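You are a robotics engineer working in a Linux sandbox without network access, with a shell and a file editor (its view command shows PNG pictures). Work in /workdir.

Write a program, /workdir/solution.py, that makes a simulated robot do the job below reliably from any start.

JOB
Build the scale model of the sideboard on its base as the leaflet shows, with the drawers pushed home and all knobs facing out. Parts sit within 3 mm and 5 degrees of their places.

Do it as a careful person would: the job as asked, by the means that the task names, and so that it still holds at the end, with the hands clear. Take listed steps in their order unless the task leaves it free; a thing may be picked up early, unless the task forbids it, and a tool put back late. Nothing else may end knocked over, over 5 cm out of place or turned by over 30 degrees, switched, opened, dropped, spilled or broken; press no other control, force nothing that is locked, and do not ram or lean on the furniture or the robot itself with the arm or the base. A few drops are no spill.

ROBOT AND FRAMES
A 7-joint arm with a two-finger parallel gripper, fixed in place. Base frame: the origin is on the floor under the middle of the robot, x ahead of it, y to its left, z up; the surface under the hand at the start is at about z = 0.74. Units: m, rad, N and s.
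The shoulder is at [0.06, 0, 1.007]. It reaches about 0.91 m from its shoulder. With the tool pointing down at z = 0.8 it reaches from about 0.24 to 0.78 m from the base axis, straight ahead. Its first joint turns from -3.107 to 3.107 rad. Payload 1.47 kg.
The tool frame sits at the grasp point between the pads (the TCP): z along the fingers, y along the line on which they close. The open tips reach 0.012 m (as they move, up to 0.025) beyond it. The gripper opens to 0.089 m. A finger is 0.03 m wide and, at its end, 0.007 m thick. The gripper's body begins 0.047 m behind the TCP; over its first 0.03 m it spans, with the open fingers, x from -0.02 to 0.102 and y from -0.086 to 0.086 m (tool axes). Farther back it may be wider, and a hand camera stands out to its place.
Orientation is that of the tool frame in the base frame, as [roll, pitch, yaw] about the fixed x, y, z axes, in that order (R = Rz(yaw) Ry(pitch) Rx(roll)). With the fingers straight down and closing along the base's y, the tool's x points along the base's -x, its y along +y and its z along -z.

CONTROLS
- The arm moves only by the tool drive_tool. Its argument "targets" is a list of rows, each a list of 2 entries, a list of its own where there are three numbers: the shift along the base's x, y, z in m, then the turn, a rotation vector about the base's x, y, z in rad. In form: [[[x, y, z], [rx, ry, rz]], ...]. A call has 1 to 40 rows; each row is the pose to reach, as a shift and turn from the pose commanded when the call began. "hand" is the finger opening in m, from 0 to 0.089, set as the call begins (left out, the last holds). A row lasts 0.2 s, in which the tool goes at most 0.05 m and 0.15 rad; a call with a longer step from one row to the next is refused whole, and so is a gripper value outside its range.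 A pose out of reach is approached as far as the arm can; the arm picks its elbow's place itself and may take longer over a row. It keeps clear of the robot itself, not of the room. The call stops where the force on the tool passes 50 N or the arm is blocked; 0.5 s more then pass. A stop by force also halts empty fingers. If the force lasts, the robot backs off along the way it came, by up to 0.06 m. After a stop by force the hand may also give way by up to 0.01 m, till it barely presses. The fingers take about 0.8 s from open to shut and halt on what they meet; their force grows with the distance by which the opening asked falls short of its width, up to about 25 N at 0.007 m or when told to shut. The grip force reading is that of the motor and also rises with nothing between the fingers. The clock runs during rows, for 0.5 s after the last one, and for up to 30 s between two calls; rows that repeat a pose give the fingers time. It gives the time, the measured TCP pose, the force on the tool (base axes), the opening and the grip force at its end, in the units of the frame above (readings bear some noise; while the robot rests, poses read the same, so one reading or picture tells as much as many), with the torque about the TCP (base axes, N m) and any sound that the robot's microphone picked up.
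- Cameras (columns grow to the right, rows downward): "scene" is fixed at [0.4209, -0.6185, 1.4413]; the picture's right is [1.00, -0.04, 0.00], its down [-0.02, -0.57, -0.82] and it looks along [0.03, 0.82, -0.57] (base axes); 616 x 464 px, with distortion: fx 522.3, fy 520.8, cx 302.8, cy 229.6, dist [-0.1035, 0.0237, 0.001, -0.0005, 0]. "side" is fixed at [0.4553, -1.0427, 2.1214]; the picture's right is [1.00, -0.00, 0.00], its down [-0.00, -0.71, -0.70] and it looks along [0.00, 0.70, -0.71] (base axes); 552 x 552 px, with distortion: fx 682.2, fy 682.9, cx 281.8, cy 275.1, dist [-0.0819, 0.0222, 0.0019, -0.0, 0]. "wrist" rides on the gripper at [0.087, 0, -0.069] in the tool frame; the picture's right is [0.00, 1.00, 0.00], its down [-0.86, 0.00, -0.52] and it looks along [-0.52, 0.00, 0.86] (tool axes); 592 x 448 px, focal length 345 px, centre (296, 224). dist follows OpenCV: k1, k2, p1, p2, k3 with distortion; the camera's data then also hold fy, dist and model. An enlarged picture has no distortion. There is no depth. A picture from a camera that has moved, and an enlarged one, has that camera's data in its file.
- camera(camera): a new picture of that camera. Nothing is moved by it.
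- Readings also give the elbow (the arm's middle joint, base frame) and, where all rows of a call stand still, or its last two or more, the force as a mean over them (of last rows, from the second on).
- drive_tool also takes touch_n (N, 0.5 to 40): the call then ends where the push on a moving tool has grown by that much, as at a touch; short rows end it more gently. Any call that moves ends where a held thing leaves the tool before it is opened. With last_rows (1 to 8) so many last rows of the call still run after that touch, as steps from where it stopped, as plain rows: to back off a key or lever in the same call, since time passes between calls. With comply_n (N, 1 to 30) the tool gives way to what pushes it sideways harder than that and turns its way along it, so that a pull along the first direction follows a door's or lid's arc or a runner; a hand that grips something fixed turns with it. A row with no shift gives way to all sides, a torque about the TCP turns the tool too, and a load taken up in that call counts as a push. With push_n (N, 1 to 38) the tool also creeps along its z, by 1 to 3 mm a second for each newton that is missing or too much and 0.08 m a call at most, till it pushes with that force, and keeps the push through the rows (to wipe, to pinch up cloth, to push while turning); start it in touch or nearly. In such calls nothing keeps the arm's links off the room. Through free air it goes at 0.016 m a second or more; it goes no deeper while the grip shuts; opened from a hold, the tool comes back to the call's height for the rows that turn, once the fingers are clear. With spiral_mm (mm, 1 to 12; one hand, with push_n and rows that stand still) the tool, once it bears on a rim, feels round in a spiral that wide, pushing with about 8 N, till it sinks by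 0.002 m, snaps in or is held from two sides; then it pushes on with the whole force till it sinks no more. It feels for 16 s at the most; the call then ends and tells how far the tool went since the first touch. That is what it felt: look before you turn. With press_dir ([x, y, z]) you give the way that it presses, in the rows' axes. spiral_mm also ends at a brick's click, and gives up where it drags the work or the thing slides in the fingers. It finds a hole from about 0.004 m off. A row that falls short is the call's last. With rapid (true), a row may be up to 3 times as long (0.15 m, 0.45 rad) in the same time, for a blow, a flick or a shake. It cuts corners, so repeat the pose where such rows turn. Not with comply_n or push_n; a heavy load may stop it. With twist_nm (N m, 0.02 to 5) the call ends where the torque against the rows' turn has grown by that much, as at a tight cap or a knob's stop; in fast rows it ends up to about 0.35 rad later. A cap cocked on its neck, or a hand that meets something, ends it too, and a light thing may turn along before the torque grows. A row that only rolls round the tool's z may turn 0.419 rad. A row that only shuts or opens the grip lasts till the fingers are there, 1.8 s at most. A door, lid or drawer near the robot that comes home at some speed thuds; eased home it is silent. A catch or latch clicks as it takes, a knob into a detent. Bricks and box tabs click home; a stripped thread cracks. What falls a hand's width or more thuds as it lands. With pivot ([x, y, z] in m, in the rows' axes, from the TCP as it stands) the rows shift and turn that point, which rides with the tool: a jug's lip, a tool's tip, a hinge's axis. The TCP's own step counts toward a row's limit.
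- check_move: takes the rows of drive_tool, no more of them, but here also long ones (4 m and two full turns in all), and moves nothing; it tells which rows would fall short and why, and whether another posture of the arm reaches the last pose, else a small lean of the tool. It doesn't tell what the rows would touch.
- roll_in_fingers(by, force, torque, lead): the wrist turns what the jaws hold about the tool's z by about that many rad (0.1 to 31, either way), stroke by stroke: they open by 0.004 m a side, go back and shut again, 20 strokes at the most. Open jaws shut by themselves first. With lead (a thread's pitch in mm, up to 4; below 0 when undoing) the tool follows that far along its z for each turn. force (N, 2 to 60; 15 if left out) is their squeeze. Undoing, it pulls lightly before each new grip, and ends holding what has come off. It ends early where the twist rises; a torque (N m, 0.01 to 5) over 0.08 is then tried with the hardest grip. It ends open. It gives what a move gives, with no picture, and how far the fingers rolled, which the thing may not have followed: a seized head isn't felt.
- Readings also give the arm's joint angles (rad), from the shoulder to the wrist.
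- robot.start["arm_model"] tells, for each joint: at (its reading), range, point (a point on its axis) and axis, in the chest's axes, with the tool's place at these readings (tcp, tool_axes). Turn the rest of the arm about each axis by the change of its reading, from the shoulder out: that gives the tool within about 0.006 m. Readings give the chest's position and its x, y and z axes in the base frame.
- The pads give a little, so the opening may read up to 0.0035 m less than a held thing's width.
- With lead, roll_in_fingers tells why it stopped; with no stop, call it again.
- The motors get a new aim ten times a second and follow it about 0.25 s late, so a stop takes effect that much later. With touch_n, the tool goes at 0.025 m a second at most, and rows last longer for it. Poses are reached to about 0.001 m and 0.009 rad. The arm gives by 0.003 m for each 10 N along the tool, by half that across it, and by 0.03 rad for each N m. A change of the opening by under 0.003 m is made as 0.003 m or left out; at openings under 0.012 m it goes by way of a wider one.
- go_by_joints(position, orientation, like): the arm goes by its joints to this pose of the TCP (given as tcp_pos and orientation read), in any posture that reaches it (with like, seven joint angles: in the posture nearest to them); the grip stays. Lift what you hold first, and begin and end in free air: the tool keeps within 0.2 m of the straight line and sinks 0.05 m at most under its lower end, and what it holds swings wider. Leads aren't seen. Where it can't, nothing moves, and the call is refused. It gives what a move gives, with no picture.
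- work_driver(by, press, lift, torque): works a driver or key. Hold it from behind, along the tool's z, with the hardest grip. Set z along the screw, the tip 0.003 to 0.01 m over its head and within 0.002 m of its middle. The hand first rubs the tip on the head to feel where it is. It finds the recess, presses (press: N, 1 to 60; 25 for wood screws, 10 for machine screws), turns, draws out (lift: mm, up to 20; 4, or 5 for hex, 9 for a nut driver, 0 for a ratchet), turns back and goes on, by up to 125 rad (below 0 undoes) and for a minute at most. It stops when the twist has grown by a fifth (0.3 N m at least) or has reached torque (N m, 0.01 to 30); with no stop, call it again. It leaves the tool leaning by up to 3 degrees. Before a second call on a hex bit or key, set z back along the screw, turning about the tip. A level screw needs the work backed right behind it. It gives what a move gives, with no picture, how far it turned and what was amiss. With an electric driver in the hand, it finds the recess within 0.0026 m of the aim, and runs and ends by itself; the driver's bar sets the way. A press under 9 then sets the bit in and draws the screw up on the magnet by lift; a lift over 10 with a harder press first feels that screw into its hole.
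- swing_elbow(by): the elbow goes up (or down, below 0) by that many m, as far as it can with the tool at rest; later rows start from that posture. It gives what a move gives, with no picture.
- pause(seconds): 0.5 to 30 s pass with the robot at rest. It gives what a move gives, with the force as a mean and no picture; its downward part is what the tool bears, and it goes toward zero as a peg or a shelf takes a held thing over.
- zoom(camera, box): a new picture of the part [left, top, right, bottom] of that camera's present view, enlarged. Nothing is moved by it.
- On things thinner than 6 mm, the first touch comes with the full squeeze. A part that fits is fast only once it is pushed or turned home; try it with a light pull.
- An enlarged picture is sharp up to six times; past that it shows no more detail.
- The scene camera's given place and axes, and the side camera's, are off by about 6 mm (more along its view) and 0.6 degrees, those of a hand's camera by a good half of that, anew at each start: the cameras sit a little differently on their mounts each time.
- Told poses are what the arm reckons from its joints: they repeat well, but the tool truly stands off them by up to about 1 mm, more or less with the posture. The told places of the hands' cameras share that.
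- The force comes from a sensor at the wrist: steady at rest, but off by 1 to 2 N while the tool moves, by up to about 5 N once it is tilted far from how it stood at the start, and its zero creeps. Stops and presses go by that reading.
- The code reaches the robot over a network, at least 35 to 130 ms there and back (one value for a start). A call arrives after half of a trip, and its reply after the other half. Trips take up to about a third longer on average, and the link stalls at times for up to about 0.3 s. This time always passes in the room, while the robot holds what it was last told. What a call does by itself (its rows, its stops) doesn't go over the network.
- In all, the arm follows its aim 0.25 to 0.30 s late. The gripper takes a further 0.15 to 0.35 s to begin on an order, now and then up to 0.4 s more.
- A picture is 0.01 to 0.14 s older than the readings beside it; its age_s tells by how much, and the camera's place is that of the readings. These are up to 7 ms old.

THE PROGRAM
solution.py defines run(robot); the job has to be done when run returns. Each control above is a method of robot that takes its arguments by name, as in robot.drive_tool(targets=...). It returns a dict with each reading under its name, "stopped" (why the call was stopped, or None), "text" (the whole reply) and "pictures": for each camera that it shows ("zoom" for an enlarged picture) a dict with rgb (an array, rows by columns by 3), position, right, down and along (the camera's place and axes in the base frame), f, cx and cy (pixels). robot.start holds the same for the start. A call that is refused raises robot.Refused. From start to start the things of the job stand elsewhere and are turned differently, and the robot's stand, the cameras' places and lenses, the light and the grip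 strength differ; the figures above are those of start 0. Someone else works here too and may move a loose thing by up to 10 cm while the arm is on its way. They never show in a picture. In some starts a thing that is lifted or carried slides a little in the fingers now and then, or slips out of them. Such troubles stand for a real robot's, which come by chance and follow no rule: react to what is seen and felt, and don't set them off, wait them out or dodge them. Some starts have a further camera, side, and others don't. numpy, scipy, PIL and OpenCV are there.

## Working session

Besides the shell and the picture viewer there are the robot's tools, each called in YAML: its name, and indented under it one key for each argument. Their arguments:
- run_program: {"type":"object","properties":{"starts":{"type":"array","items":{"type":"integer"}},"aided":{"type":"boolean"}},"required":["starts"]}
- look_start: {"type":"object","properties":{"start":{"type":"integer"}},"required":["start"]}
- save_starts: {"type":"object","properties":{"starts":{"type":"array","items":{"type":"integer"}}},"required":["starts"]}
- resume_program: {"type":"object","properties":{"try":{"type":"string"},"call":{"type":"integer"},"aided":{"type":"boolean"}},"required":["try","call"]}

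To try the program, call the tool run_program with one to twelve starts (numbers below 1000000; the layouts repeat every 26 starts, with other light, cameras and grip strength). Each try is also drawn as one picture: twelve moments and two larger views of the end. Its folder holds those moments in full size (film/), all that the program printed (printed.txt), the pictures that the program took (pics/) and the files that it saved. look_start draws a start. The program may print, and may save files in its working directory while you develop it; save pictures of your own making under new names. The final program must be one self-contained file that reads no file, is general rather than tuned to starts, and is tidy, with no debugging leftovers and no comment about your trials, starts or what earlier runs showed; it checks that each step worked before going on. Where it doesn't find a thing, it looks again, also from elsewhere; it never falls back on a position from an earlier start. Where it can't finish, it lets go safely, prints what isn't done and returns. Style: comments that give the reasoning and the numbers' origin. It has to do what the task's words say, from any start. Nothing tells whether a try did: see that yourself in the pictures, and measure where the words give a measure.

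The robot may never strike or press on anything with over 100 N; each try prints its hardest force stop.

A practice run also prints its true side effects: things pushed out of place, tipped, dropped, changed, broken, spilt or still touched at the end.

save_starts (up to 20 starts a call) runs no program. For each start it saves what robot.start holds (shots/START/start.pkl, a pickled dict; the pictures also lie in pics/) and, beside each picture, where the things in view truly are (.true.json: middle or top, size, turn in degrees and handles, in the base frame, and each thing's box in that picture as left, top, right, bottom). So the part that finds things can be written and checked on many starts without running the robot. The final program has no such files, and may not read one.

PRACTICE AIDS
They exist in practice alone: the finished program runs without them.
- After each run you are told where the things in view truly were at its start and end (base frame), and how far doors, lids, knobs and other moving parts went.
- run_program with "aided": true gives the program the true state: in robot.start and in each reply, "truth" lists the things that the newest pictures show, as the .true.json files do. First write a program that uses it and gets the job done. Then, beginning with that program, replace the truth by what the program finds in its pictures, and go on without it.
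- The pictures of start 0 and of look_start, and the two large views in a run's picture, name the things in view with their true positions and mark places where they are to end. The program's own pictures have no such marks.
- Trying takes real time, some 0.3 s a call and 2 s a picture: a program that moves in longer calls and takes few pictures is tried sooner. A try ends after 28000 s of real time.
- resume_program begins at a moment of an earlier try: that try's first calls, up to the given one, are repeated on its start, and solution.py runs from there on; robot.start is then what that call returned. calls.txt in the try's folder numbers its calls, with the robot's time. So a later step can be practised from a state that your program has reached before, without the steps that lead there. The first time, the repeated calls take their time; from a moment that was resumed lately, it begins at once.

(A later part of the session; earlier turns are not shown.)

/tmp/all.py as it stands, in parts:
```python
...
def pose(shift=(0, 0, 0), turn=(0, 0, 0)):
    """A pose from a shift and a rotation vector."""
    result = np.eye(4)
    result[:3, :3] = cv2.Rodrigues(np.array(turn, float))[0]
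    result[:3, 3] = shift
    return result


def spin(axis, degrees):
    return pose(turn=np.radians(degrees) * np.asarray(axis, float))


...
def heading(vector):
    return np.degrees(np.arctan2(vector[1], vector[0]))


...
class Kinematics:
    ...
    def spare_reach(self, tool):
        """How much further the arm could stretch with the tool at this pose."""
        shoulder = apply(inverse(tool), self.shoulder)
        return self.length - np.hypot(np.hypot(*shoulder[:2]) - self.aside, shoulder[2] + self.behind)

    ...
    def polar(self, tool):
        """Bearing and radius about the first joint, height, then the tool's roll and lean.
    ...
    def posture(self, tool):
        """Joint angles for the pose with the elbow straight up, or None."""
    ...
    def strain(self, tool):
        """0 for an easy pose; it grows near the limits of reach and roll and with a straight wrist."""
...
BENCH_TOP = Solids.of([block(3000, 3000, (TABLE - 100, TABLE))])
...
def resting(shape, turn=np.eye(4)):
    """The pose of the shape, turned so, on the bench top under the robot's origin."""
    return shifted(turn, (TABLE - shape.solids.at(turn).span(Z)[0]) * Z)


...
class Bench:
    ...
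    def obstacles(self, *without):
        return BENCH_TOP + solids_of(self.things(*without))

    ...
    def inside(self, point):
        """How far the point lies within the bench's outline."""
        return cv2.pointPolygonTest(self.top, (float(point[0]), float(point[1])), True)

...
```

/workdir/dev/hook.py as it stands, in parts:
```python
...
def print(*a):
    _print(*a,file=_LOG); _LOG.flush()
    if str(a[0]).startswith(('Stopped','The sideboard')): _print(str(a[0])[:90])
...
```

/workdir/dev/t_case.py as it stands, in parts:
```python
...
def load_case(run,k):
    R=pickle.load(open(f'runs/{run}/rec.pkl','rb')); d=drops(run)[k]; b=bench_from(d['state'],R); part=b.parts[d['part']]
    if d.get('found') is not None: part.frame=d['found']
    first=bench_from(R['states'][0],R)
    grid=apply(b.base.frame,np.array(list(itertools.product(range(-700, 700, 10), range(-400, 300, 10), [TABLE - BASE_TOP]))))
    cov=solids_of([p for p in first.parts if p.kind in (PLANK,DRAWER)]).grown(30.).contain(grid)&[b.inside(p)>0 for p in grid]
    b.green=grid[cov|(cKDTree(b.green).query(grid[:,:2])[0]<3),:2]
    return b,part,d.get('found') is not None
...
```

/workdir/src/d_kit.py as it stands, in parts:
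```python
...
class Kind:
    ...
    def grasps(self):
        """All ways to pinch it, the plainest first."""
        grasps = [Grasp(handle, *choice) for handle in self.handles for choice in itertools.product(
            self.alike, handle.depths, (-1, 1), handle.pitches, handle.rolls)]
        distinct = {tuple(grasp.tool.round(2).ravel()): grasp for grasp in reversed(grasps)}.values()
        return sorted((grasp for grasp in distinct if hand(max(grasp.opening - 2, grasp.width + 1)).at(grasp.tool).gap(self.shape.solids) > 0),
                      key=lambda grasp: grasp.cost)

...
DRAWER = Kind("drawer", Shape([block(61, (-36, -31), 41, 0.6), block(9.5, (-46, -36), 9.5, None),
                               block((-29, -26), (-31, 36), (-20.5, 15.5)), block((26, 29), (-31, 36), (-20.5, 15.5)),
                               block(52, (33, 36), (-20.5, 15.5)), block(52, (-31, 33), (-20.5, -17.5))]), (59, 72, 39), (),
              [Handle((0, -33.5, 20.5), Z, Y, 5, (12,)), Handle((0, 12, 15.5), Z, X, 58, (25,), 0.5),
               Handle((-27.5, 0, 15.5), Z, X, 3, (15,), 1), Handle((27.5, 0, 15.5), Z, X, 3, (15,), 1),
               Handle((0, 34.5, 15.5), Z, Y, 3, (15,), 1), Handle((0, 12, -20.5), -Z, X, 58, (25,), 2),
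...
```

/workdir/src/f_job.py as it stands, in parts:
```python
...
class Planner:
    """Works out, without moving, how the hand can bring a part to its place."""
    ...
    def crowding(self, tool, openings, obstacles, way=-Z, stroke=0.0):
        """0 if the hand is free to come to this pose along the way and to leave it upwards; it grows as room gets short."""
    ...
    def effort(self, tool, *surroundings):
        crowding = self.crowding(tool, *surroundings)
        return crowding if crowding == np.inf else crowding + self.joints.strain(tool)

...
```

```bash
cd /workdir; cat src/a_geom.py; cat dev/hook.py
```

```text
"""Builds the scale model of the sideboard as its leaflet shows.

Every part is known as a set of boxes. A part is located by laying the edges of those boxes
over the edges in the hand camera's pictures: where it lies, again just before the fingers
close, in the hand over its place, and once more when it has been let go. The same boxes keep
the hand clear of everything on the bench. Parts go in by touch, and the depth that they reach
tells whether they are seated.

Lengths are in mm and poses are 4 x 4 matrices; metres appear only in the calls to the robot.
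The model's frame stands on the middle of its base: x to the right as seen from the front,
y to the back, z up. The front is the side that faces the robot, as the leaflet does.
"""
import contextlib
import functools
import itertools

import cv2
import numpy as np
from scipy.spatial import cKDTree
from scipy.spatial.transform import Rotation

TABLE = 740.0
X, Y, Z = np.eye(3)


class Trouble(Exception):
    """A step did not work out; the message says which and how."""


# ---------------------------------------------------------------------------- poses

def pose(shift=(0, 0, 0), turn=(0, 0, 0)):
    """A pose from a shift and a rotation vector."""
    result = np.eye(4)
    result[:3, :3] = cv2.Rodrigues(np.array(turn, float))[0]
    result[:3, 3] = shift
    return result


def spin(axis, degrees):
    return pose(turn=np.radians(degrees) * np.asarray(axis, float))


def inverse(frame):
    return np.linalg.inv(frame)


def apply(frame, points):
    return np.asarray(points, float) @ frame[:3, :3].T + frame[:3, 3]


def shifted(frame, shift):
    """The pose moved along the robot's axes."""
    return pose(shift) @ frame


def turn_of(frame):
    return Rotation.from_matrix(frame[:3, :3]).as_rotvec()


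def angle_between(first, second):
    return np.degrees(np.linalg.norm(turn_of(first @ inverse(second))))


def distance(first, second):
    return np.linalg.norm(first[:3, 3] - second[:3, 3])


def turned(frame, point, axis, degrees):
    """The pose turned about an axis through a point."""
    return pose(point) @ spin(axis, degrees) @ pose(-point) @ frame


def line(start, goal, step):
    """Poses along a straight line, up to step apart and within the 0.15 rad that a row may turn."""
    turn = turn_of(goal @ inverse(start))
    count = int(np.ceil(max(distance(goal, start) / step, np.linalg.norm(turn) / 0.14, 1)))
    return [pose(start[:3, 3] + share * (goal - start)[:3, 3], share * turn) @ pose(turn=turn_of(start))
            for share in np.arange(1, count + 1) / count]


def heading(vector):
    return np.degrees(np.arctan2(vector[1], vector[0]))


def wrapped(degrees):
    return (degrees + 180.0) % 360.0 - 180.0


# ---------------------------------------------------------------------------- shapes

def block(x, y, z, chamfer=0.2, upright_chamfer=None):
    """A box; each extent is a width about zero or a pair of limits.

    Edges that are not chamfered are rounded by about 0.2 mm. A chamfer of None marks a box
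    that only stands in for a round thing and has no edges to look for.
    """
    limits = np.array([sorted(e) if np.ndim(e) else (-e / 2, e / 2) for e in (x, y, z)], float)
    return limits[:, 0], limits[:, 1], chamfer, chamfer if upright_chamfer is None else upright_chamfer


class Solids:
    """Boxes somewhere in the room, as things that hide others or stand in the way."""

    def __init__(self, axes=(), centres=(), halves=()):
        self.axes = np.reshape(axes, (-1, 3, 3))
        self.centres = np.reshape(centres, (-1, 3))
        self.halves = np.reshape(halves, (-1, 3))

    @classmethod
    def of(cls, blocks):
        low, high = (np.array([b[k] for b in blocks]) for k in (0, 1))
        return cls([np.eye(3)] * len(low), (low + high) / 2, (high - low) / 2)

    def __add__(self, other):
        return Solids(np.r_[self.axes, other.axes], np.r_[self.centres, other.centres],
                      np.r_[self.halves, other.halves])

    def at(self, frame):
        return Solids(frame[:3, :3] @ self.axes, apply(frame, self.centres), self.halves)

    def grown(self, margin):
        return Solids(self.axes, self.centres, self.halves + margin)

    def corners(self):
        signs = np.array(list(itertools.product((-1, 1), repeat=3)))
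        return self.centres[:, None] + np.einsum("mij,mkj->mki", self.axes, self.halves[:, None] * signs)

    def span(self, direction):
        """The least and the greatest coordinate along a direction."""
        along = self.corners() @ direction
        return along.min(), along.max()

    def local(self, points):
        """The points in the frame of each box, by box and point."""
        return (points[None] - self.centres[:, None]) @ self.axes

    def contain(self, points):
        return (np.abs(self.local(points)) <= self.halves[:, None]).all(2).any(0)

    def hide(self, points, eyes):
        """For each point, whether a box cuts the line from it to the eye."""
        start = self.local(points)
        way = self.local(np.atleast_2d(eyes)) - start
        way[np.abs(way) < 1e-9] = 1e-9
        first, second = ((s * self.halves[:, None] - start) / way for s in (-1, 1))
        enter, leave = np.minimum(first, second).max(2), np.maximum(first, second).min(2)
        return ((enter < leave) & (leave > 0) & (enter < 1)).any(0)

    def gap(self, other, enough=60.0):
        """The least gap between the two sets, from their separating axes; below 0 they overlap."""
        between = other.centres[None] - self.centres[:, None]
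        radii = np.linalg.norm(self.halves, axis=1)[:, None] + np.linalg.norm(other.halves, axis=1)
        i, j = np.nonzero(np.linalg.norm(between, axis=2) - radii < enough)
        if not len(i):
            return enough
        mine, theirs = self.axes[i].transpose(0, 2, 1), other.axes[j].transpose(0, 2, 1)
        crossed = np.cross(mine[:, :, None], theirs[:, None]).reshape(-1, 9, 3)
        length = np.linalg.norm(crossed, axis=2, keepdims=True)
        crossed = np.where(length > 1e-3, crossed / np.maximum(length, 1e-3), mine[:, :1])
        axes = np.concatenate([mine, theirs, crossed], axis=1)
        apart = (np.abs(axes @ between[i, j, :, None]) - np.abs(axes @ self.axes[i]) @ self.halves[i, :, None]
                 - np.abs(axes @ other.axes[j]) @ other.halves[j, :, None])
        return min(enough, apart.max(1).min())


class Shape:
    """A rigid thing made of boxes, with points spread along its outer edges.

    Holes are sunk into it and marks are painted on it; both only add edges.
    """

    def __init__(self, blocks, holes=(), marks=(), spacing=3.0):
        self.solids = Solids.of(blocks)
        filled, hollow = Solids.of([*blocks, *marks]), Solids.of(holes)
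        quadrants = np.array(list(itertools.product((-1, 1), repeat=2)))
        found = {}
        for low, high, *chamfers in [*blocks, *holes, *marks]:
            for axis in range(3 if chamfers[0] is not None else 0):
                across = np.delete(np.eye(3), axis, axis=0)
                length, chamfer = high[axis] - low[axis], chamfers[axis == 2]
                count = max(2, round(length / spacing))
                for quadrant in quadrants if length > 0.5 else ():
                    points = np.tile(np.where(quadrant @ across > 0, high, low), (count, 1))
                    points[:, axis] = low[axis] + chamfer + (length - 2 * chamfer) * (np.arange(count) + 0.5) / count
                    # An outer edge has wood in just one of the four quadrants round it.
                    probes = points + 0.1 * (quadrants @ across)[:, None]
                    wood = np.array([filled.contain(p) & ~hollow.contain(p) for p in probes])
                    for k in np.flatnonzero(wood.sum(0) == 1):
                        normals = -quadrants[wood[:, k].argmax()][:, None] * across
                        found[tuple(points[k].round(1))] = (points[k], np.eye(3)[axis], normals, chamfer, length)
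        self.points, self.tangents, self.normals, self.chamfers, lengths = map(np.array, zip(*found.values()))
        # Short edges fix what long ones leave free, so they must not be outvoted.
        self.weights = np.minimum(1.0, np.sqrt(12.0 / lengths))

    @classmethod
    def joined(cls, members):
        """Several shapes, each with its pose, to be fitted as one."""
        whole = cls.__new__(cls)
        whole.solids = sum((shape.solids.at(frame) for shape, frame in members), Solids())
        whole.points = np.concatenate([apply(frame, shape.points) for shape, frame in members])
        whole.tangents = np.concatenate([shape.tangents @ frame[:3, :3].T for shape, frame in members])
        whole.normals = np.concatenate([shape.normals @ frame[:3, :3].T for shape, frame in members])
        whole.chamfers = np.concatenate([shape.chamfers for shape, _ in members])
        whole.weights = np.concatenate([shape.weights for shape, _ in members])
        return whole


class Thing:
    """A shape at a pose in the robot's frame."""

    def __init__(self, shape, frame):
        self.shape, self.frame = shape, frame

    def solids(self):
        return self.shape.solids.at(self.frame)


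def solids_of(things):
    return sum((thing.solids() for thing in things), Solids())


# ---------------------------------------------------------------------------- the hand

WIDEST = 89.0
# The camera's nominal mount in the tool frame: columns are its right, down and along.
MOUNT = pose((86.7, 0, -69.3), (0, -np.arcsin(0.517), 0)) @ spin(Z, 90)


def tip_reach(opening):
    """How far the tips lie beyond the TCP: the fingers swing on 55 mm links (fitted by touch)."""
    return np.sqrt(55.0 ** 2 - (opening / 2 - 10) ** 2) - 30.0


def fingers(opening):
    """Pads, their backing, knuckles and links in the tool frame, from pictures of the hand."""
    tip, blocks = tip_reach(opening), []
    for side in (-1, 1):
        for width, thickness, near, far in ((30, 7, 0, 38), (17, 13, 7, 50), (26, 20, 36, 55), (24, 36, 46, 60),
                                            (24, min(50, 86.5 - opening / 2), 58, 110)):
            blocks.append(block(width, (side * opening / 2, side * (opening / 2 + thickness)), (tip - far, tip - near)))
    return Solids.of(blocks)


# Palm, gripper with wrist, and the camera on its bracket.
HAND_BODY = Solids.of([block(46, 100, (-85, -47)), block((-60, 45), 100, (-290, -85)), block((45, 112), 50, (-140, -47))])


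def hand(opening):
    return fingers(opening) + HAND_BODY


def touching(tool, way, solids):
    """The tool, moved along the way to where its shut fingers, coming from afar, first touch the solids."""
    tool, tips = shifted(tool, -150 * way), fingers(0.0)
    for _ in range(80):
        gap = tips.at(tool).gap(solids)
        if gap < 0.02:
            break
        tool = shifted(tool, gap * way)
    return tool
# ---- dev hook
import pickle as _pickle, sys as _sys, traceback as _tb, time as _time
_LOG=open('log.txt','w'); _N=[0]; _REC=[]; _DEPTH=[0]; _T=[0.0]
_print=print
def print(*a):
    _print(*a,file=_LOG); _LOG.flush()
    if str(a[0]).startswith(('Stopped','The sideboard')): _print(str(a[0])[:90])
def _ps(F):
    return '(%.1f %.1f %.1f | %.1f %.1f %.1f)'%(*F[:3,3],*np.degrees(turn_of(F)))
def _name(shape):
    for k,v in globals().items():
        if v is shape or getattr(v,'shape',None) is shape or getattr(v,'full',None) is shape: return k
    return 'guide'
def _wrap(fn):
    def inner(views,shape,start,*a,**k):
        _DEPTH[0]+=1
        try: fit=fn(views,shape,start,*a,**k)
        finally: _DEPTH[0]-=1
        caller=_sys._getframe(1).f_code.co_name
        if _DEPTH[0]==0 and caller not in ('detect','fit_from','<genexpr>'):
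            print('    #%d %s %s %s pics %s score %.2f shown %d d=%s'%(len(_REC),caller,fn.__name__,_name(shape),[v.number for v in views][-3:],fit.score,fit.shown,_ps(inverse(start)@fit.frame)))
            _REC.append(dict(caller=caller,fn=fn.__name__,views=[v.number for v in views],shape=_name(shape),start=start,args=[_plain(x) for x in a],kw={n:_plain(x) for n,x in k.items()},frame=fit.frame,tolds=[v.told for v in views],guide=_plain(shape) if _name(shape)=='guide' and len(shape.points)<4000 else None))
        return fit
    return inner
def _plain(x):
    if isinstance(x,Solids): return ('Solids',x.axes,x.centres,x.halves)
    if isinstance(x,Shape): return ('Shape',_plain(x.solids),*[getattr(x,n).astype(np.float32) for n in ('points','tangents','normals','chamfers','weights')])
    return x
refine=_wrap(refine); locate=_wrap(locate)
_VIEWS=[]; _vinit=View.__init__
_LENSES=[]
def _init(self,picture,lens,robot=Solids()):
    _vinit(self,picture,lens,robot); self.number=len(_VIEWS)
    if lens not in _LENSES: _LENSES.append(lens)
    _VIEWS.append(dict(png=cv2.imencode('.jpg',picture['rgb'],[1,97,cv2.IMWRITE_JPEG_SAMPLING_FACTOR,cv2.IMWRITE_JPEG_SAMPLING_FACTOR_444])[1],told=self.told,f=self.focal,c=self.centre,robot=_plain(robot),lens=_LENSES.index(lens),call=_R[0].n))
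View.__init__=_init
_CALLS=[]
class _Robot:
    def __init__(s,r): s.r=r; s.start=r.start; s.Refused=r.Refused; s.n=0
    def __getattr__(s,name):
        f=getattr(s.r,name)
        def call(**k):
            rep=f(**k); s.n+=1; _T[0]=rep.get('time_s',_T[0])
            _CALLS.append((s.n,name,k,{a:b for a,b in rep.items() if a not in ('pictures','truth')}))
            if rep.get('stopped'): print('      call %d t=%.0f %s stopped: %s F=%s w=%.1f'%(s.n,_T[0],name,rep['stopped'][:150],rep.get('contact_force'),1000*rep.get('gripper_width',0)))
            extra=[l for l in rep.get('text','').split('\n') if any(w in l.lower() for w in ('sound','heard','short','thud','click'))]
            if extra and not rep.get('stopped'): print('      call %d t=%.0f text: %s'%(s.n,_T[0],' | '.join(extra)[:200]))
            return rep
        return call
def _trace(cls,name,show):
    f=getattr(cls,name)
    def inner(self,*a,**k):
        print('%s call %d t=%.0f cpu=%.0f: %s'%(name,_R[0].n,_T[0],_time.process_time(),show(self,*a)))
        return f(self,*a,**k)
    setattr(cls,name,inner)
_R=[None]
_trace(Builder,'pick',lambda s,p,g,pl:'%s at %s tilt %.0f cost %.2f w %.0f d %.0f tool %s'%(p.kind.name,_ps(p.frame),np.degrees(np.arccos(np.clip(p.frame[2,2],-1,1))),g.cost,g.width,g.depth,np.round(s.arm.joints.polar(p.frame@g.tool))))
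_trace(Builder,'put',lambda s,p,g:'%s w=%.1f q=%s'%(_ps(inverse(s.bench.base.frame)@g),s.arm.opening,s.arm.angles.round(1)))
_trace(Builder,'fill',lambda s,p:'===== %s lens %s'%(p.kind.name,_ps(s.arm.camera.lens.offset)))
_trace(Builder,'drag',lambda s,p,t,e:'%s by %s turn %.0f tool %s'%(p.kind.name,(e-p.frame)[:3,3].round(),angle_between(e,p.frame),np.round(s.arm.joints.polar(t))))
_trace(Builder,'raise_board',lambda s,p,r:'flat %s tilt %.0f tool %s'%(r.flat,np.degrees(np.arccos(abs(p.frame[2,1]))),np.round(s.arm.joints.polar(r.start))))
_trace(Builder,'push_home',lambda s,p,pl:'%s'%(p.kind.name))
_trace(Builder,'set_down',lambda s,p:'')
_trace(Arm,'unfold',lambda s:'q=%s'%s.angles.round(1))
_trace(Bench,'find_again',lambda s,p,spot:'%s at %s spot %s'%(p.kind.name,_ps(p.frame),np.round(spot)))
_STATES=[]
def _state(b):
    return dict(base=b.base.frame,fixtures=[(_name(t.shape),t.frame) for t in b.fixtures+b.holders],green=b.green,top=b.top,
        parts=[(_name(p.shape),p.frame,p.seated) for p in b.parts])
_fill=Builder.fill
def _fill2(self,place):
    _STATES.append(_state(self.bench))
    _fill(self,place)
Builder.fill=_fill2
_DROPS=[]; _search_near=Bench.search_near
def _search_near2(self,views,part,middle,*a):
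    _DROPS.append(dict(part=self.parts.index(part),last=pose(middle),h=0,k=0,views=[v.number for v in views],state=_state(self),truth=None))
    _pickle.dump(_DROPS,open('drops.pkl','wb'))
    ok=_search_near(self,views,part,middle,*a)
    _DROPS[-1]['found']=part.frame if ok else None; _pickle.dump(_DROPS,open('drops.pkl','wb'))
    print('  search_near pics',[v.number for v in views],ok,_ps(part.frame),'cpu=%.0f'%_time.process_time())
    return ok
Bench.search_near=_search_near2
_recover=Builder.recover
def _recover2(self,part,place):
    if 0: _print(('trouble t=%.0f %s'%(_T[0],_sys.exc_info()[1]))[:120])
    _R[0].camera(camera='scene')
    _recover(self,part,place)
Builder.recover=_recover2
_run=run
def run(robot):
    _R[0]=_Robot(robot)
    try: _run(_R[0])
    except Exception:
        t=_tb.format_exc(); print(t); _print(t[-400:])
    finally:
        _pickle.dump(dict(views=_VIEWS,rec=_REC,states=_STATES,lenses=[l.offset for l in _LENSES],calls=_CALLS,start={k:v for k,v in robot.start.items() if k!="pictures"}),open('rec.pkl','wb'))
        _print('end t=%.0f cpu=%.0f'%(_T[0],_time.process_time()))
```

```bash
cd /workdir; ls runs | tail -20; W=900 dev/b.sh runs/034_start90 2>/dev/null | head -40; cat dev/b.sh; cat dev/brief.sh; cat dev/calls.py
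```

```text
030_start57
030_start58
030_start59
031_start35
031_start64
032_start78
032_start79
032_start80
032_start81
032_start82
032_start83
033_start82
034_start78
034_start84
034_start85
034_start86
034_start87
034_start88
034_start89
034_start90
== runs/034_start90
#!/bin/bash
# digest of the fills that had trouble
for r in "$@"; do echo "== $r"; /workdir/dev/brief.sh $r 9000 'TRY|Stopped|raise_b|pick.*pick' | sed -E 's/; left [0-9.-]+ push \[[^]]*\]//g; s/ call [0-9]+ t=[0-9]+ text: heard: [a-z, ]+;//g; s/ text: out of reach, approached as far as the arm can: row [0-9]+ \(row [0-9]+://g; s/ \(1 is at the shoulder\)[^)]*\)//g; s/ at its end//g;s/TRY: dropped.;//g; s/ Not in place.*//; s/can be taken so that it goes in its place/../g; s/(found@[0-9]+ False)[^;]*/\1/g; s/(found@[0-9]+) True ([0-9-]+)\.[0-9] ([0-9-]+)\.[0-9] ([0-9-]+)\.[0-9] /\1 \2 \3 \4/g; s/;put; left/ left/g; s/ cost / c/g; s/ proud [0-9.-]+//g; s/pick@[0-9]+ tilt [0-9]+ c[0-9.]+ w [0-9]+ d [0-9]+;DROP [a-z ]+ ([0-9]+) [0-9]+/DROP \1/g' | cut -c1-${W:-600}; done
#!/bin/bash
# short digest of a run's log
grep -E "fill call|left|pushed|rubbed|Trying|Stopped|set_down|search_near|raise_board|drag call|seated|text:|DROP|^pick|^put" /workdir/runs/$1/log.txt | grep -v "drive_tool stopped" | sed -E 's/fill call ([0-9]+) t=([0-9]+) cpu=[0-9]+: ===== ([a-z ]+) lens.*/\n[\1] \3:/; s/ short 0(\.0)?$//; s/  +/ /g; s/ moment .*//; s/search_near pics \[([0-9]+),[^]]*\] (\w+) \(([^|]*)\|.*/found@\1 \2 \3/; s/^pick call ([0-9]+).* tilt/pick@\1 tilt/; s/^put call.*/put/; s/^(drag|set_down|raise_board) call ([0-9]+)[^:]*:/\1@\2/; s/Trying again/TRY/; s/ tool \[.*//; s/ seated: \[[^]]*\]/seat/' | tr '\n' '~' | sed 's/~~/\n/g; s/~/;/g' | cut -c1-${2:-700} | grep -E "${3:-.}"
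import pickle,sys,numpy as np
R=pickle.load(open(f'/workdir/runs/{sys.argv[1]}/rec.pkl','rb'))
a,b=int(sys.argv[2]),int(sys.argv[3])
for n,name,k,rep in R['calls']:
    if a<=n<=b and name not in ('zoom','camera'):
        t=k.get('targets')
        print(n,name,{x:y for x,y in k.items() if x!='targets'},len(t) if t else '',np.round(1000*np.array(t[-1][0]),1) if t else '','->',np.round(1000*np.array(rep['tcp_pos']),1),'F',np.round(rep['contact_force'],1),'w %.1f g %.1f'%(1000*rep['gripper_width'],rep['grip_force']),(rep.get('stopped') or '')[:50])
```

```bash
cd /workdir; W=1200 dev/b.sh 034_start90; grep -n "pick\|put call\|Trying\|find_again" runs/034_start90/log.txt | cut -c1-220 | head -30; ls runs/034_start90 runs/034_start90/film
```

```text
== 034_start90
[145] divider:;pick@147 tilt 0 c0.00 w 10 d 22;put;TRY: the divider has left the fingers.; found@70 False; found@93 False; found@116 False; found@139 False
[311] divider:;TRY: the divider is not where it was.; found@150 False; found@173 False; found@196 False; found@219 False;Stopped: the divider is lost.
52:pick call 56 t=147 cpu=54: end at (181.8 508.2 800.2 | 3.2 -1.3 129.9) tilt 3 cost 0.00 w 10 d 22 tool [ 76. 521. 848. -36.   2.  -2.]
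53:put call 60 t=155 cpu=54: (174.0 0.0 45.0 | -0.0 -0.0 180.0) w=9.9 q=[1.2 0.3 0.1 2.  0.  0.8 0.6]
73:pick call 78 t=178 cpu=56: end at (119.6 582.7 800.3 | -1.2 -2.6 -50.1) tilt 3 cost 0.00 w 10 d 22 tool [ 84. 587. 848. -44.  -2.   2.]
74:put call 82 t=186 cpu=56: (-174.0 0.0 45.0 | 0.0 -0.0 0.0) w=9.9 q=[ 1.5  0.5  0.   1.6 -0.1  1.   0.8]
97:pick call 103 t=208 cpu=58: divider at (209.7 474.7 799.8 | 0.2 0.3 129.9) tilt 0 cost 0.00 w 10 d 22 tool [ 72. 498. 848. -33.   0.   0.]
98:put call 107 t=215 cpu=58: (72.0 -0.0 45.0 | -0.0 -0.0 180.0) w=9.9 q=[ 1.2  0.2  0.1  2.1 -0.   0.9  0.6]
118:pick call 125 t=236 cpu=61: divider at (150.8 545.3 800.2 | 0.1 0.1 129.9) tilt 0 cost 0.00 w 10 d 22 tool [ 81. 553. 848. -41.   0.   0.]
119:put call 129 t=244 cpu=61: (0.0 -0.0 45.0 | -0.0 -0.0 180.0) w=9.9 q=[ 1.5  0.4 -0.1  1.8  0.1  0.9  0.7]
139:pick call 147 t=265 cpu=63: divider at (91.8 615.7 800.0 | 0.1 0.1 129.9) tilt 0 cost 0.00 w 10 d 22 tool [ 87. 617. 848. -47.   0.   0.]
140:put call 151 t=272 cpu=63: (-72.0 -0.0 45.0 | -0.0 -0.0 180.0) w=6.1 q=[ 1.7  0.6 -0.3  1.5  0.2  1.1  0.7]
141:Trying again: the divider has left the fingers.
142:find_again call 154 t=280 cpu=63: divider at (91.8 615.7 800.0 | 0.1 0.1 129.9) spot [468. 429. 847.]
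175:Trying again: the divider is not where it was.
176:find_again call 315 t=686 cpu=269: divider at (91.8 615.6 801.3 | 0.0 0.1 129.8) spot [ 92. 616. 801.]
runs/034_start90:
calls.txt
drops.pkl
film
film.png
log.txt
pics
printed.txt
rec.pkl
solution.py

runs/034_start90/film:
00_0s.png
01_23s.png
02_62s.png
03_119s.png
04_170s.png
05_213s.png
06_265s.png
07_362s.png
08_510s.png
09_685s.png
10_919s.png
11_1088s.png
```

```bash
cd /workdir; dev/py dev/calls.py 034_start90 143 160; sed -n 128,142p runs/034_start90/log.txt | cut -c1-200; ls runs/034_start90/pics | head -100 | tr '\n' ' '
```

```text
146 drive_tool {'hand': 0.022} 17 [-427.5  238.   -18.2] -> [ 92.8 616.3 904.7] F [-0.5  0.1 -0.3] w 22.1 g 0.0 
148 drive_tool {} 2 [  0.1  -0.3 -30.1] -> [ 93.5 616.3 873.8] F [-0.1  0.2 -0.3] w 22.1 g 0.0 
149 drive_tool {'touch_n': 5.0} 15 [ -0.   0. -27.] -> [ 93.1 616.3 847.1] F [-0.7  0.7 -0.6] w 22.1 g 0.1 
150 drive_tool {'hand': 0.0} 1 [0. 0. 0.] -> [ 93.1 616.3 847. ] F [-0.7  0.7 -0.6] w 9.9 g 21.0 
151 drive_tool {} 3 [ 0.  0. 20.] -> [ 92.9 616.7 869.5] F [-0.4 -0.1  2.4] w 6.1 g 20.9 
152 drive_tool {} 24 [ 375.9 -187.3   27.2] -> [469.  428.8 894.6] F [-0.3  0.2 -1. ] w 6.1 g 20.2 
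154 drive_tool {} 4 [-0.  0. 40.] -> [469.1 428.7 934.6] F [-0.6  0.6 -0.9] w 6.1 g 20.5 
155 drive_tool {} 7 [-16.3 -17.2 240. ] -> [ 453.   411.9 1174.2] F [ 0.   0.3 -0.7] w 6.1 g 20.7 
156 go_by_joints {'position': [0.41800092477633743, 0.37695105450094785, 1.2], 'like': [0.810745227896108, 0.31593537446673364, 0.0, 0.9472417918175439, -1.5063184569822267e-05, 1.8784090357775622, -0.00011176092462017719], 'orientation': [3.141592653589793, 0.0, 0.8108977418799852]}   -> [ 418.3  377.4 1200.1] F [-0.4  0.1 -0.9] w 6.1 g 20.1 
157 drive_tool {'hand': 0.089} 27 [  52.3  -16.5 -195.6] -> [ 470.2  360.4 1004.3] F [-0.3  0.4 -0.5] w 88.7 g 0.1 
    #99 look_in_hand refine DIVIDER pics [63, 64, 65] score 0.90 shown 456 d=(0.0 -0.1 0.0 | -0.0 -0.0 0.0)
    #100 look_in_hand locate DIVIDER pics [63, 64, 65] score 0.90 shown 456 d=(0.0 -0.1 0.0 | -0.0 -0.0 0.0)
      call 139 t=256 drive_tool stopped: stopped in row 10: the force on the tool changed by as much as was asked; the commanded pose now lies on the row's line, as far along as the tool got F=[-0.6, 
  left 0.1 short
    #101 look_round refine guide pics [66] score 0.91 shown 198 d=(0.4 0.0 0.1 | -0.0 0.0 0.0)
    #102 look_round refine guide pics [67] score 0.91 shown 370 d=(-0.0 0.4 -0.0 | -0.0 0.0 -0.0)
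    #103 look_round refine guide pics [68] score 0.95 shown 382 d=(0.3 0.0 0.0 | -0.0 0.0 -0.0)
    #104 look_at_seat locate DIVIDER pics [66, 67, 68] score 0.90 shown 506 d=(-0.0 0.1 -0.1 | 0.0 0.0 0.2)
  seated: [-0.   0.1 -0.1] 0.2 0.90/506 proud -0.0
fill call 145 t=260 cpu=63: ===== divider lens (2.5 -1.9 3.0 | 0.2 0.0 -0.0)
    #105 come_over locate DIVIDER pics [69] score 0.96 shown 149 d=(-0.3 0.2 -0.1 | 0.1 0.0 -0.0)
pick call 147 t=265 cpu=63: divider at (91.8 615.7 800.0 | 0.1 0.1 129.9) tilt 0 cost 0.00 w 10 d 22 tool [ 87. 617. 848. -47.   0.   0.]
put call 151 t=272 cpu=63: (-72.0 -0.0 45.0 | -0.0 -0.0 180.0) w=6.1 q=[ 1.7  0.6 -0.3  1.5  0.2  1.1  0.7]
Trying again: the divider has left the fingers.
find_again call 154 t=280 cpu=63: divider at (91.8 615.7 800.0 | 0.1 0.1 129.9) spot [468. 429. 847.]
000_scene.json 000_scene.png 000_side.json 000_side.png 000_wrist.json 000_wrist.png 006_wrist.json 006_wrist.png 008_wrist.json 008_wrist.png 011_wrist.json 011_wrist.png 013_wrist.json 013_wrist.png 016_wrist.json 016_wrist.png 018_wrist.json 018_wrist.png 023_wrist.json 023_wrist.png 026_wrist.json 026_wrist.png 029_wrist.json 029_wrist.png 031_wrist.json 031_wrist.png 034_wrist.json 034_wrist.png 040_zoom.json 040_zoom.png 042_zoom.json 042_zoom.png 044_zoom.json 044_zoom.png 045_zoom.json 045_zoom.png 047_zoom.json 047_zoom.png 049_zoom.json 049_zoom.png 052_zoom.json 052_zoom.png 054_zoom.json 054_zoom.png 055_zoom.json 055_zoom.png 056_zoom.json 056_zoom.png 059_zoom.json 059_zoom.png 064_zoom.json 064_zoom.png 066_zoom.json 066_zoom.png 067_zoom.json 067_zoom.png 068_zoom.json 068_zoom.png 071_zoom.json 071_zoom.png 078_zoom.json 078_zoom.png 079_zoom.json 079_zoom.png 080_zoom.json 080_zoom.png 082_zoom.json 082_zoom.png 083_zoom.json 083_zoom.png 084_zoom.json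 084_zoom.png 091_zoom.json 091_zoom.png 092_zoom.json 092_zoom.png 093_zoom.json 093_zoom.png 095_zoom.json 095_zoom.png 103_zoom.json 103_zoom.png 104_zoom.json 104_zoom.png 105_zoom.json 105_zoom.png 107_zoom.json 107_zoom.png 108_zoom.json 108_zoom.png 109_zoom.json 109_zoom.png 119_zoom.json 119_zoom.png 120_zoom.json 120_zoom.png 121_zoom.json 121_zoom.png 123_zoom.json 123_zoom.png 
```

```bash
cd /workdir; cat dev/ed.py; W=2500 dev/b.sh 034_start86 034_start88 032_start79; grep -n "^pick" runs/034_start86/log.txt | cut -c1-200 | grep drawer
```

```text
def sub(f,a,b,n=1):
    s=open(f).read(); assert s.count(a)>=1,(f,a); open(f,'w').write(s.replace(a,b,n))
def between(f,a,b,new):
    s=open(f).read(); i=s.index(a); j=s.index(b,i) if b else len(s); open(f,'w').write(s[:i]+new+s[j:])
A,B,C,D,E_,F=['src/'+n+'.py' for n in ('a_geom','b_vision','c_arm','d_kit','e_bench','f_job')]
== 034_start86
[386] drawer:;pick@389 tilt 0 c0.90 w 5 d 12 left -0.5 short;pick@409 tilt 0 c0.00 w 5 d 12 left 0.0 short; pushed -2.0 True;seat 0.5 0.91/48
[433] drawer:;pick@437 tilt 0 c3.25 w 3 d 15;put;TRY: the part slipped out of the fingers.; found@187 930 131 760;TRY: no drawer ...; found@197 930 130 760;TRY: no drawer ...; found@204 930 130 760
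[492] drawer:;TRY: no drawer ...; found@211 930 130 760;TRY: no drawer ...; found@218 930 131 760;Stopped: no drawer ...
== 034_start88
[190] wide shelf:;pick@194 tilt 1 c4.90 w 56 d 11;put;TRY: the wide shelf does not sit in the hand as it should.;set_down@203 ;put;put; found@99 182 776 761;pick@237 tilt 1 c1.50 w 56 d 10 left 0.1 short;seat 0.2 0.98/77;seat 0.2 0.98/148;seat 0.2 0.98/293
[473] drawer:;pick@475 tilt 0 c0.90 w 58 d 25 left 0.6 short;pick@493 tilt 0 c0.00 w 5 d 12 left 0.0 short; pushed -0.1 True;seat 0.6 0.91/37;seat 0.2 0.89/121
[521] drawer:;pick@523 tilt 0 c3.00 w 5 d 12;put;TRY: the drawer has slid too far in the fingers.;set_down@533  left -0.1 short;pick@549 tilt 0 c0.00 w 5 d 12 left -2.0 short;seat 0.4 0.90/179
== 032_start79
[192] wide shelf:;pick@195 tilt 0 c4.90 w 56 d 11;put;TRY: the wide shelf does not sit in the hand as it should.;set_down@204 ;put;put; found@99 215 780 761;pick@237 tilt 0 c4.90 w 56 d 11;put;TRY: the wide shelf does not sit in the hand as it should.;set_down@246  left -3.5 short;pick@261 tilt 0 c0.00 w 56 d 10 left 0.2 short;seat 0.4 0.90/68;seat 0.5 0.93/184;seat 0.4 0.94/287
336:pick call 362 t=558 cpu=83: drawer at (658.2 -124.1 760.8 | 0.2 -0.1 -52.6) tilt 0 cost 0.00 w 5 d 12 tool [-14. 589. 794. -38.   0.  -0.]
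358:pick call 389 t=608 cpu=88: drawer at (842.4 -144.3 760.6 | 0.3 -0.2 -48.5) tilt 0 cost 0.90 w 5 d 12 tool [-12. 773. 797. -36. -10. -15.]
373:pick call 409 t=642 cpu=89: drawer at (-25.3 512.4 760.7 | 0.3 0.2 1.0) tilt 0 cost 0.00 w 5 d 12 tool [100. 486. 794.  81.   0.  -0.]
396:pick call 437 t=692 cpu=92: drawer at (925.2 130.3 760.4 | 0.1 -0.0 -98.0) tilt 0 cost 3.25 w 3 d 15 tool [  7. 862. 789. -15. -12. -44.]
```

```bash
cd /workdir; for f in runs/03[24]_*/log.txt runs/02[7-9]_*/log.txt; do grep -h "^pick.*drawer" $f | head -3 | sed -E 's/.*drawer at \(([^|]*)\|.*cost/\1 cost/' | awk -v f=$(basename $(dirname $f)) '{print f, $0}'; done | awk '{r=sqrt(($2-60)^2+$3^2); print int(r), $0}' | sort -n | tail -24
```

```text
712 032_start80 772.0 -32.6 760.8  cost 0.00 w 5 d 12 tool [ -2. 679. 794.  83.  -0.  -0.]
719 027_start57 693.2 -342.6 760.6  cost 0.00 w 5 d 12 tool [-26. 707. 793.  21.  -0.  -0.]
720 032_start83 693.5 -343.6 760.7  cost 0.00 w 5 d 12 tool [-26. 708. 793.  21.  -0.  -0.]
721 032_start82 753.1 201.9 760.7  cost 0.40 w 5 d 12 tool [ 19. 737. 795. -31.  -4.  -7.]
721 034_start85 746.7 -222.3 760.5  cost 0.00 w 5 d 12 tool [-18. 688. 793.  82.  -0.  -0.]
728 027_start54 764.8 185.3 761.4  cost 0.40 w 5 d 12 tool [ 17. 727. 796.  -1.  -1.  -8.]
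731 034_start88 786.1 88.1 760.6  cost 0.90 w 58 d 25 tool [  8. 724. 775. 126.  -7.  -5.]
764 027_start1 743.2 343.6 760.8  cost 0.40 w 5 d 12 tool [ 26. 734. 795. -63.  -7.  -4.]
764 032_start79 742.5 344.3 760.9  cost 0.40 w 5 d 12 tool [ 26. 733. 796. -63.  -7.  -4.]
765 027_start53 743.2 345.6 760.8  cost 0.40 w 5 d 12 tool [ 26. 735. 795. -63.  -7.  -4.]
775 034_start85 784.7 -276.5 760.6  cost 1.40 w 58 d 25 tool [-21. 786. 776.  -1.  -0. -18.]
780 032_start82 839.0 -48.1 760.5  cost 1.40 w 58 d 25 tool [ -3. 768. 776. -32. -10. -15.]
782 034_start78 822.8 175.0 760.2  cost 0.90 w 5 d 12 tool [ 10. 781. 796.   4.   1. -18.]
785 034_start87 843.0 59.3 760.8  cost 0.90 w 5 d 12 tool [  7. 771. 797.  19.   6. -17.]
787 027_start61 845.3 59.0 760.7  cost 0.90 w 5 d 12 tool [  7. 773. 797.  19.   6. -17.]
795 034_start86 842.4 -144.3 760.6  cost 0.90 w 5 d 12 tool [-12. 773. 797. -36. -10. -15.]
799 027_start1 847.4 140.9 760.5  cost 1.50 w 5 d 12 tool [  9. 771. 798. 127. -24. -18.]
799 032_start79 846.5 141.6 761.1  cost 1.50 w 5 d 12 tool [  9. 770. 798. 127. -24. -18.]
800 027_start53 847.4 142.8 760.3  cost 1.50 w 5 d 12 tool [  9. 771. 797. 127. -24. -18.]
808 027_start55 675.8 -524.6 760.9  cost 1.50 w 5 d 12 tool [-38. 800. 798.   8.   4. -30.]
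809 032_start81 676.4 -524.4 760.8  cost 1.50 w 5 d 12 tool [-38. 800. 798.   8.   4. -30.]
820 034_start89 591.8 -625.0 760.7  cost 1.50 w 5 d 12 tool [-51. 797. 798. 141. -19. -23.]
856 027_start58 902.9 149.5 760.4  cost 2.25 w 5 d 12 tool [  8. 843. 797. -11.  -9. -44.]
856 034_start84 904.0 147.0 760.5  cost 2.25 w 5 d 12 tool [  8. 844. 797. -11.  -9. -44.]
```

```bash
cd /workdir; cat dev/t_case.py; cat dev/py; cat build.sh
```

```text
# plan chain for the last state of recorded searches: RUN[:k]
from dev.t_plan2 import *
def load_case(run,k):
    R=pickle.load(open(f'runs/{run}/rec.pkl','rb')); d=drops(run)[k]; b=bench_from(d['state'],R); part=b.parts[d['part']]
    if d.get('found') is not None: part.frame=d['found']
    first=bench_from(R['states'][0],R)
    grid=apply(b.base.frame,np.array(list(itertools.product(range(-700, 700, 10), range(-400, 300, 10), [TABLE - BASE_TOP]))))
    cov=solids_of([p for p in first.parts if p.kind in (PLANK,DRAWER)]).grown(30.).contain(grid)&[b.inside(p)>0 for p in grid]
    b.green=grid[cov|(cKDTree(b.green).query(grid[:,:2])[0]<3),:2]
    return b,part,d.get('found') is not None
def go(a):
    run,k=a; b,part,ok=load_case(run,k)
    return f'{run}:{k} {part.kind.name} z{part.frame[2,3]:.0f} up {part.frame[2,:3].round(2)}: '+(chain(b,part) if ok else 'not found')
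def cases(args):
    J=[]
    for a in args:
        run=a.split(':')[0]
        if ':' in a: J+=[(run,int(k)) for k in a.split(':')[1].split(',')]; continue
        seen=[]
        for k,d in enumerate(drops(run)):
            f=d.get('found')
            if f is not None and all(distance(f,o)>5 for o in seen): seen.append(f); J.append((run,k))
    return J
if __name__=='__main__':
    with mp.Pool(2) as p:
        for o in p.imap(go,cases(sys.argv[1:]),1): print(o,flush=True)
#!/bin/bash
export OMP_NUM_THREADS=1 OPENBLAS_NUM_THREADS=1 PYTHONPATH=$PYTHONPATH:/workdir
cd /workdir; exec python3 "$@"
#!/bin/bash
cd /workdir
python3 - "$@" <<'PY'
import glob,sys
parts=[open(f).read().strip('\n') for f in sorted(glob.glob('src/*.py'))]
if len(sys.argv)==1: parts=['\n'.join(l for l in p.split('\n') if not l.endswith('# DEV')) for p in parts]
parts+=[open(f).read() for f in sys.argv[1:]]
open('solution.py','w').write('\n\n\n'.join(parts)+'\n')
PY
python3 -c "import solution"
```

```bash
cd /workdir; cat dev/t_plan2.py; cat > /tmp/t1.py <<'E'
from dev.t_case import *
b,part,ok=load_case('034_start86',0)
P=Planner(b.arm.joints,b); J=b.arm.joints
print(J.length,J.behind,J.aside,J.shoulder,J.limits.round(2).tolist())
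ob=b.obstacles(part)
print(part.frame[:3,3].round(),heading(part.frame[:3,0]), b.inside(part.frame[:3,3]))
L=[]
for g in DRAWER.grasps:
    t=part.frame@g.tool
    if t[2,2]<0.05: L.append((J.spare_reach(t),g,t))
for s,g,t in sorted(L,key=lambda x:-x[0])[:25]:
    q=J.posture(t)
    print(round(s),'c%.2f w%d'%(g.cost,g.width),g.point,J.polar(t).round(),None if q is None else q.round(2),'crowd %.1f'%P.crowding(t,(g.width,g.opening),ob),'strain %.1f'%J.strain(t))
E
dev/py /tmp/t1.py
```

```text
from dev.state import *
from dev.dropview import drops
import multiprocessing as mp
def chain(b,part):
    pl=Planner(b.arm.joints,b); out=[]
    place=next(q for q in (p.at(b.base.frame) for st in STEPS for p in st if p.kind is part.kind) if not any(o.seated and distance(o.frame,q.frame)<3 for o in b.parts))
    for it in range(8):
        t=time.process_time(); s=pl.next_step([part],place); dt=time.process_time()-t
        if s is None: out.append(f'NONE {dt:.0f}s'); break
        if isinstance(s,Drag): out.append(f'drag {distance(s.end,part.frame):.0f}/{angle_between(s.end,part.frame):.0f} {dt:.0f}s'); part.frame=s.end; part.frame=toppled(part); continue
        lean=lambda f:np.degrees(np.arccos(-(f@s.grasp.tool)[2,2]))
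        txt=('FLIP ' if s.raising.flat else 'SCOOP ') if s.raising else ''
        txt+=f'd{s.grasp.depth:.0f} c{s.grasp.cost:.1f} {lean(s.raising.frame if s.raising else part.frame):.0f}>{lean(s.goal):.0f} {dt:.0f}s'
        if s.place is place: out.append('place '+txt); break
        out.append(('stage ' if abs(s.goal[2,2])>0.9 else 'turned ' if s.place.holder else 'lying ')+txt); part.frame=s.goal
    return ' | '.join(out)
def setup(job):
    (run,k),res=job
    R=pickle.load(open(f'runs/{run}/rec.pkl','rb')); D=drops(run); d=D[k]; b=bench_from(d['state'],R); part=b.parts[d['part']]
    if res is not None:
        first=bench_from(D[0]['state'],R)
        for p,q in zip(b.parts,first.parts): p.frame=q.frame
        part.frame=res[2]
        for place in [p for st in STEPS for p in st]:
            if place.kind is part.kind: break
            p=next(p for p in b.parts if p.kind is place.kind and not p.seated); p.frame,p.seated=place.at(b.base.frame).frame,True
    return b,part
def one(job):
    (run,k),res=job; b,part=setup(job)
    return f"{run[-2:]}.{k} {part.kind.name} tilt {np.degrees(np.arccos(abs(part.frame[2,2]))):.0f}: "+chain(b,part)
def jobs(): return pickle.load(open('dev/found.pkl','rb'))+[(('017_start10',3),None)]
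if __name__=='__main__':
    with mp.Pool(2) as p:
        for o in p.imap(one,jobs(),1):
            if 'c0.0' not in o or '|' in o: print(o)
648.8333001973349 246.7827064118169 76.0014856174463 [  60.1    0.  1006.9] [[-3.05, 3.05], [-2.02, 2.06], [-3.05, 3.05], [-0.05, 3.16], [-3.05, 3.05], [-1.66, 3.11], [-3.05, 3.05]]
[930. 131. 761.] -99.58978089473504 75.34248601754742
36 c2.90 w61 [  0. -36.   0.] [ 10. 836. 763. -19. -24. -68.] [ 0.21  1.28  0.    0.94 -2.27  0.47  2.45] crowd inf strain 1.4
36 c2.90 w61 [  0. -36.   0.] [ 10. 836. 763. 161. -24. -68.] [ 0.21  1.28  0.    0.94 -2.27  0.47 -0.69] crowd inf strain 1.1
36 c3.50 w61 [  0. -36.   0.] [ 10. 835. 763. -19. -20. -57.] [ 0.17  1.28  0.    0.89 -1.76  0.29  1.94] crowd inf strain 1.0
36 c3.50 w61 [  0. -36.   0.] [ 10. 835. 763. 161. -20. -57.] [ 0.17  1.28  0.    0.89 -1.76  0.29 -1.2 ] crowd inf strain 1.0
34 c2.40 w61 [  0. -36.   0.] [ 10. 837. 762. -19. -27. -78.] [ 0.24  1.32  0.    0.98 -2.48  0.69  2.66] crowd inf strain 2.0
34 c2.40 w61 [  0. -36.   0.] [ 10. 837. 762. 161. -27. -78.] [ 0.24  1.32  0.    0.98 -2.48  0.69 -0.49] crowd inf strain 1.3
29 c2.00 w61 [  0. -36.   0.] [  9. 839. 760. -19. -29. -85.] [ 0.25  1.38  0.    0.96 -2.57  0.86  2.74] crowd inf strain 2.3
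29 c2.00 w61 [  0. -36.   0.] [  9. 839. 760. 161. -29. -85.] [ 0.25  1.38  0.    0.96 -2.57  0.86 -0.4 ] crowd inf strain 1.4
24 c4.25 w61 [  0. -36.   0.] [ 10. 835. 764. -19. -15. -43.] [ 0.17  1.28  0.    0.88 -0.85  0.32  1.06] crowd inf strain 0.2
24 c4.25 w61 [  0. -36.   0.] [ 10. 835. 764. 161. -15. -43.] [ 0.17  1.28  0.    0.88 -0.84  0.32 -2.08] crowd inf strain 0.2
13 c4.00 w3 [27.5  0.  15.5] [  7. 865. 786. -17. -17. -58.] [ 0.1   1.42  0.    0.64 -1.39  0.24  1.52] crowd inf strain 1.2
13 c4.00 w3 [27.5  0.  15.5] [  7. 865. 786. 163. -17. -58.] [ 0.1   1.42  0.    0.64 -1.38  0.24 -1.62] crowd inf strain 1.2
-1 c3.25 w3 [27.5  0.  15.5] [  7. 866. 789. -17. -13. -43.] None crowd inf strain inf
-1 c3.25 w3 [27.5  0.  15.5] [  7. 866. 789. 163. -13. -43.] None crowd inf strain inf
-5 c4.00 w3 [-27.5   0.   15.5] [ 10. 882. 786. -20. -21. -57.] None crowd inf strain inf
-5 c4.00 w3 [-27.5   0.   15.5] [ 10. 882. 786. 160. -21. -57.] None crowd inf strain inf
-8 c5.00 w61 [  0. -36.   0.] [ 10. 837. 765. -19. -10. -29.] None crowd inf strain inf
-8 c5.00 w61 [  0. -36.   0.] [ 10. 837. 765. 161. -10. -29.] None crowd inf strain inf
-13 c3.50 w58 [ 0.  12.  15.5] [  8. 889. 775. -18. -19. -57.] None crowd inf strain inf
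-13 c3.50 w58 [ 0.  12.  15.5] [  8. 889. 775. 162. -19. -57.] None crowd inf strain inf
-20 c3.25 w3 [-27.5   0.   15.5] [ 10. 883. 789. -20. -15. -42.] None crowd inf strain inf
-20 c3.25 w3 [-27.5   0.   15.5] [ 10. 883. 789. 160. -15. -42.] None crowd inf strain inf
-25 c2.75 w58 [ 0.  12.  15.5] [  8. 888. 777. -18. -14. -43.] None crowd inf strain inf
-25 c2.75 w58 [ 0.  12.  15.5] [  8. 888. 777. 162. -14. -43.] None crowd inf strain inf
-35 c2.50 w3 [27.5  0.  15.5] [  7. 867. 790. -17.  -9. -29.] None crowd inf strain inf
```

```bash
cd /workdir; cat > dev/t_reach.py <<'E'
from dev.t_case import *
def f(h):
    b,part,ok=load_case('034_start86',0)
    P=Planner(b.arm.joints,b); ob=BENCH_TOP; out=[]
    for r in range(780,960,10):
        fr=pose((60+r,0,0))@spin(Z,h)@resting(DRAWER.shape)
        best=min(((g.cost+P.effort(fr@g.tool,(g.width,g.opening),ob),k) for k,g in enumerate(DRAWER.grasps)))
        if best[0]==np.inf: break
        out.append('%.1f/%d'%(best[0],DRAWER.grasps[best[1]].width))
    return f'{h:4d} max {r-10}: '+' '.join(out[::2])
if __name__=='__main__':
    print(len(DRAWER.grasps))
    with mp.Pool(2) as p:
        for o in p.imap(f,range(-90,91,15)): print(o)
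E
dev/py -m dev.t_reach
```

```text
220
 -90 max 870: 1.9/3 2.0/58 2.5/3 4.2/58 4.4/3
 -75 max 890: 1.9/3 2.0/58 2.5/3 3.1/58 3.7/3 5.7/3
 -60 max 880: 1.2/5 1.8/5 2.5/3 3.2/3 3.4/3 4.5/3
 -45 max 870: 0.9/5 1.5/5 1.8/5 2.2/5 3.2/5
 -30 max 890: 0.9/5 1.4/5 1.5/5 2.2/5 2.2/5 3.2/5
 -15 max 890: 0.9/5 1.5/5 1.5/5 2.1/5 2.8/5 4.7/5
   0 max 870: 0.9/5 1.5/5 1.5/5 4.1/5 3.3/5
  15 max 890: 1.4/5 1.5/5 2.1/5 2.3/5 3.9/3 5.7/3
  30 max 890: 1.5/5 2.2/5 2.2/5 3.2/5 3.2/3 4.3/3
  45 max 870: 1.9/3 2.2/58 2.7/3 3.2/3 4.3/3
  60 max 880: 1.4/58 2.0/58 2.1/58 2.8/58 3.4/3 4.5/3
  75 max 890: 1.4/58 1.9/58 2.0/58 2.5/58 3.1/58 5.0/58
  90 max 880: 1.4/58 1.7/58 2.0/58 2.3/58 4.4/3 4.0/58
```

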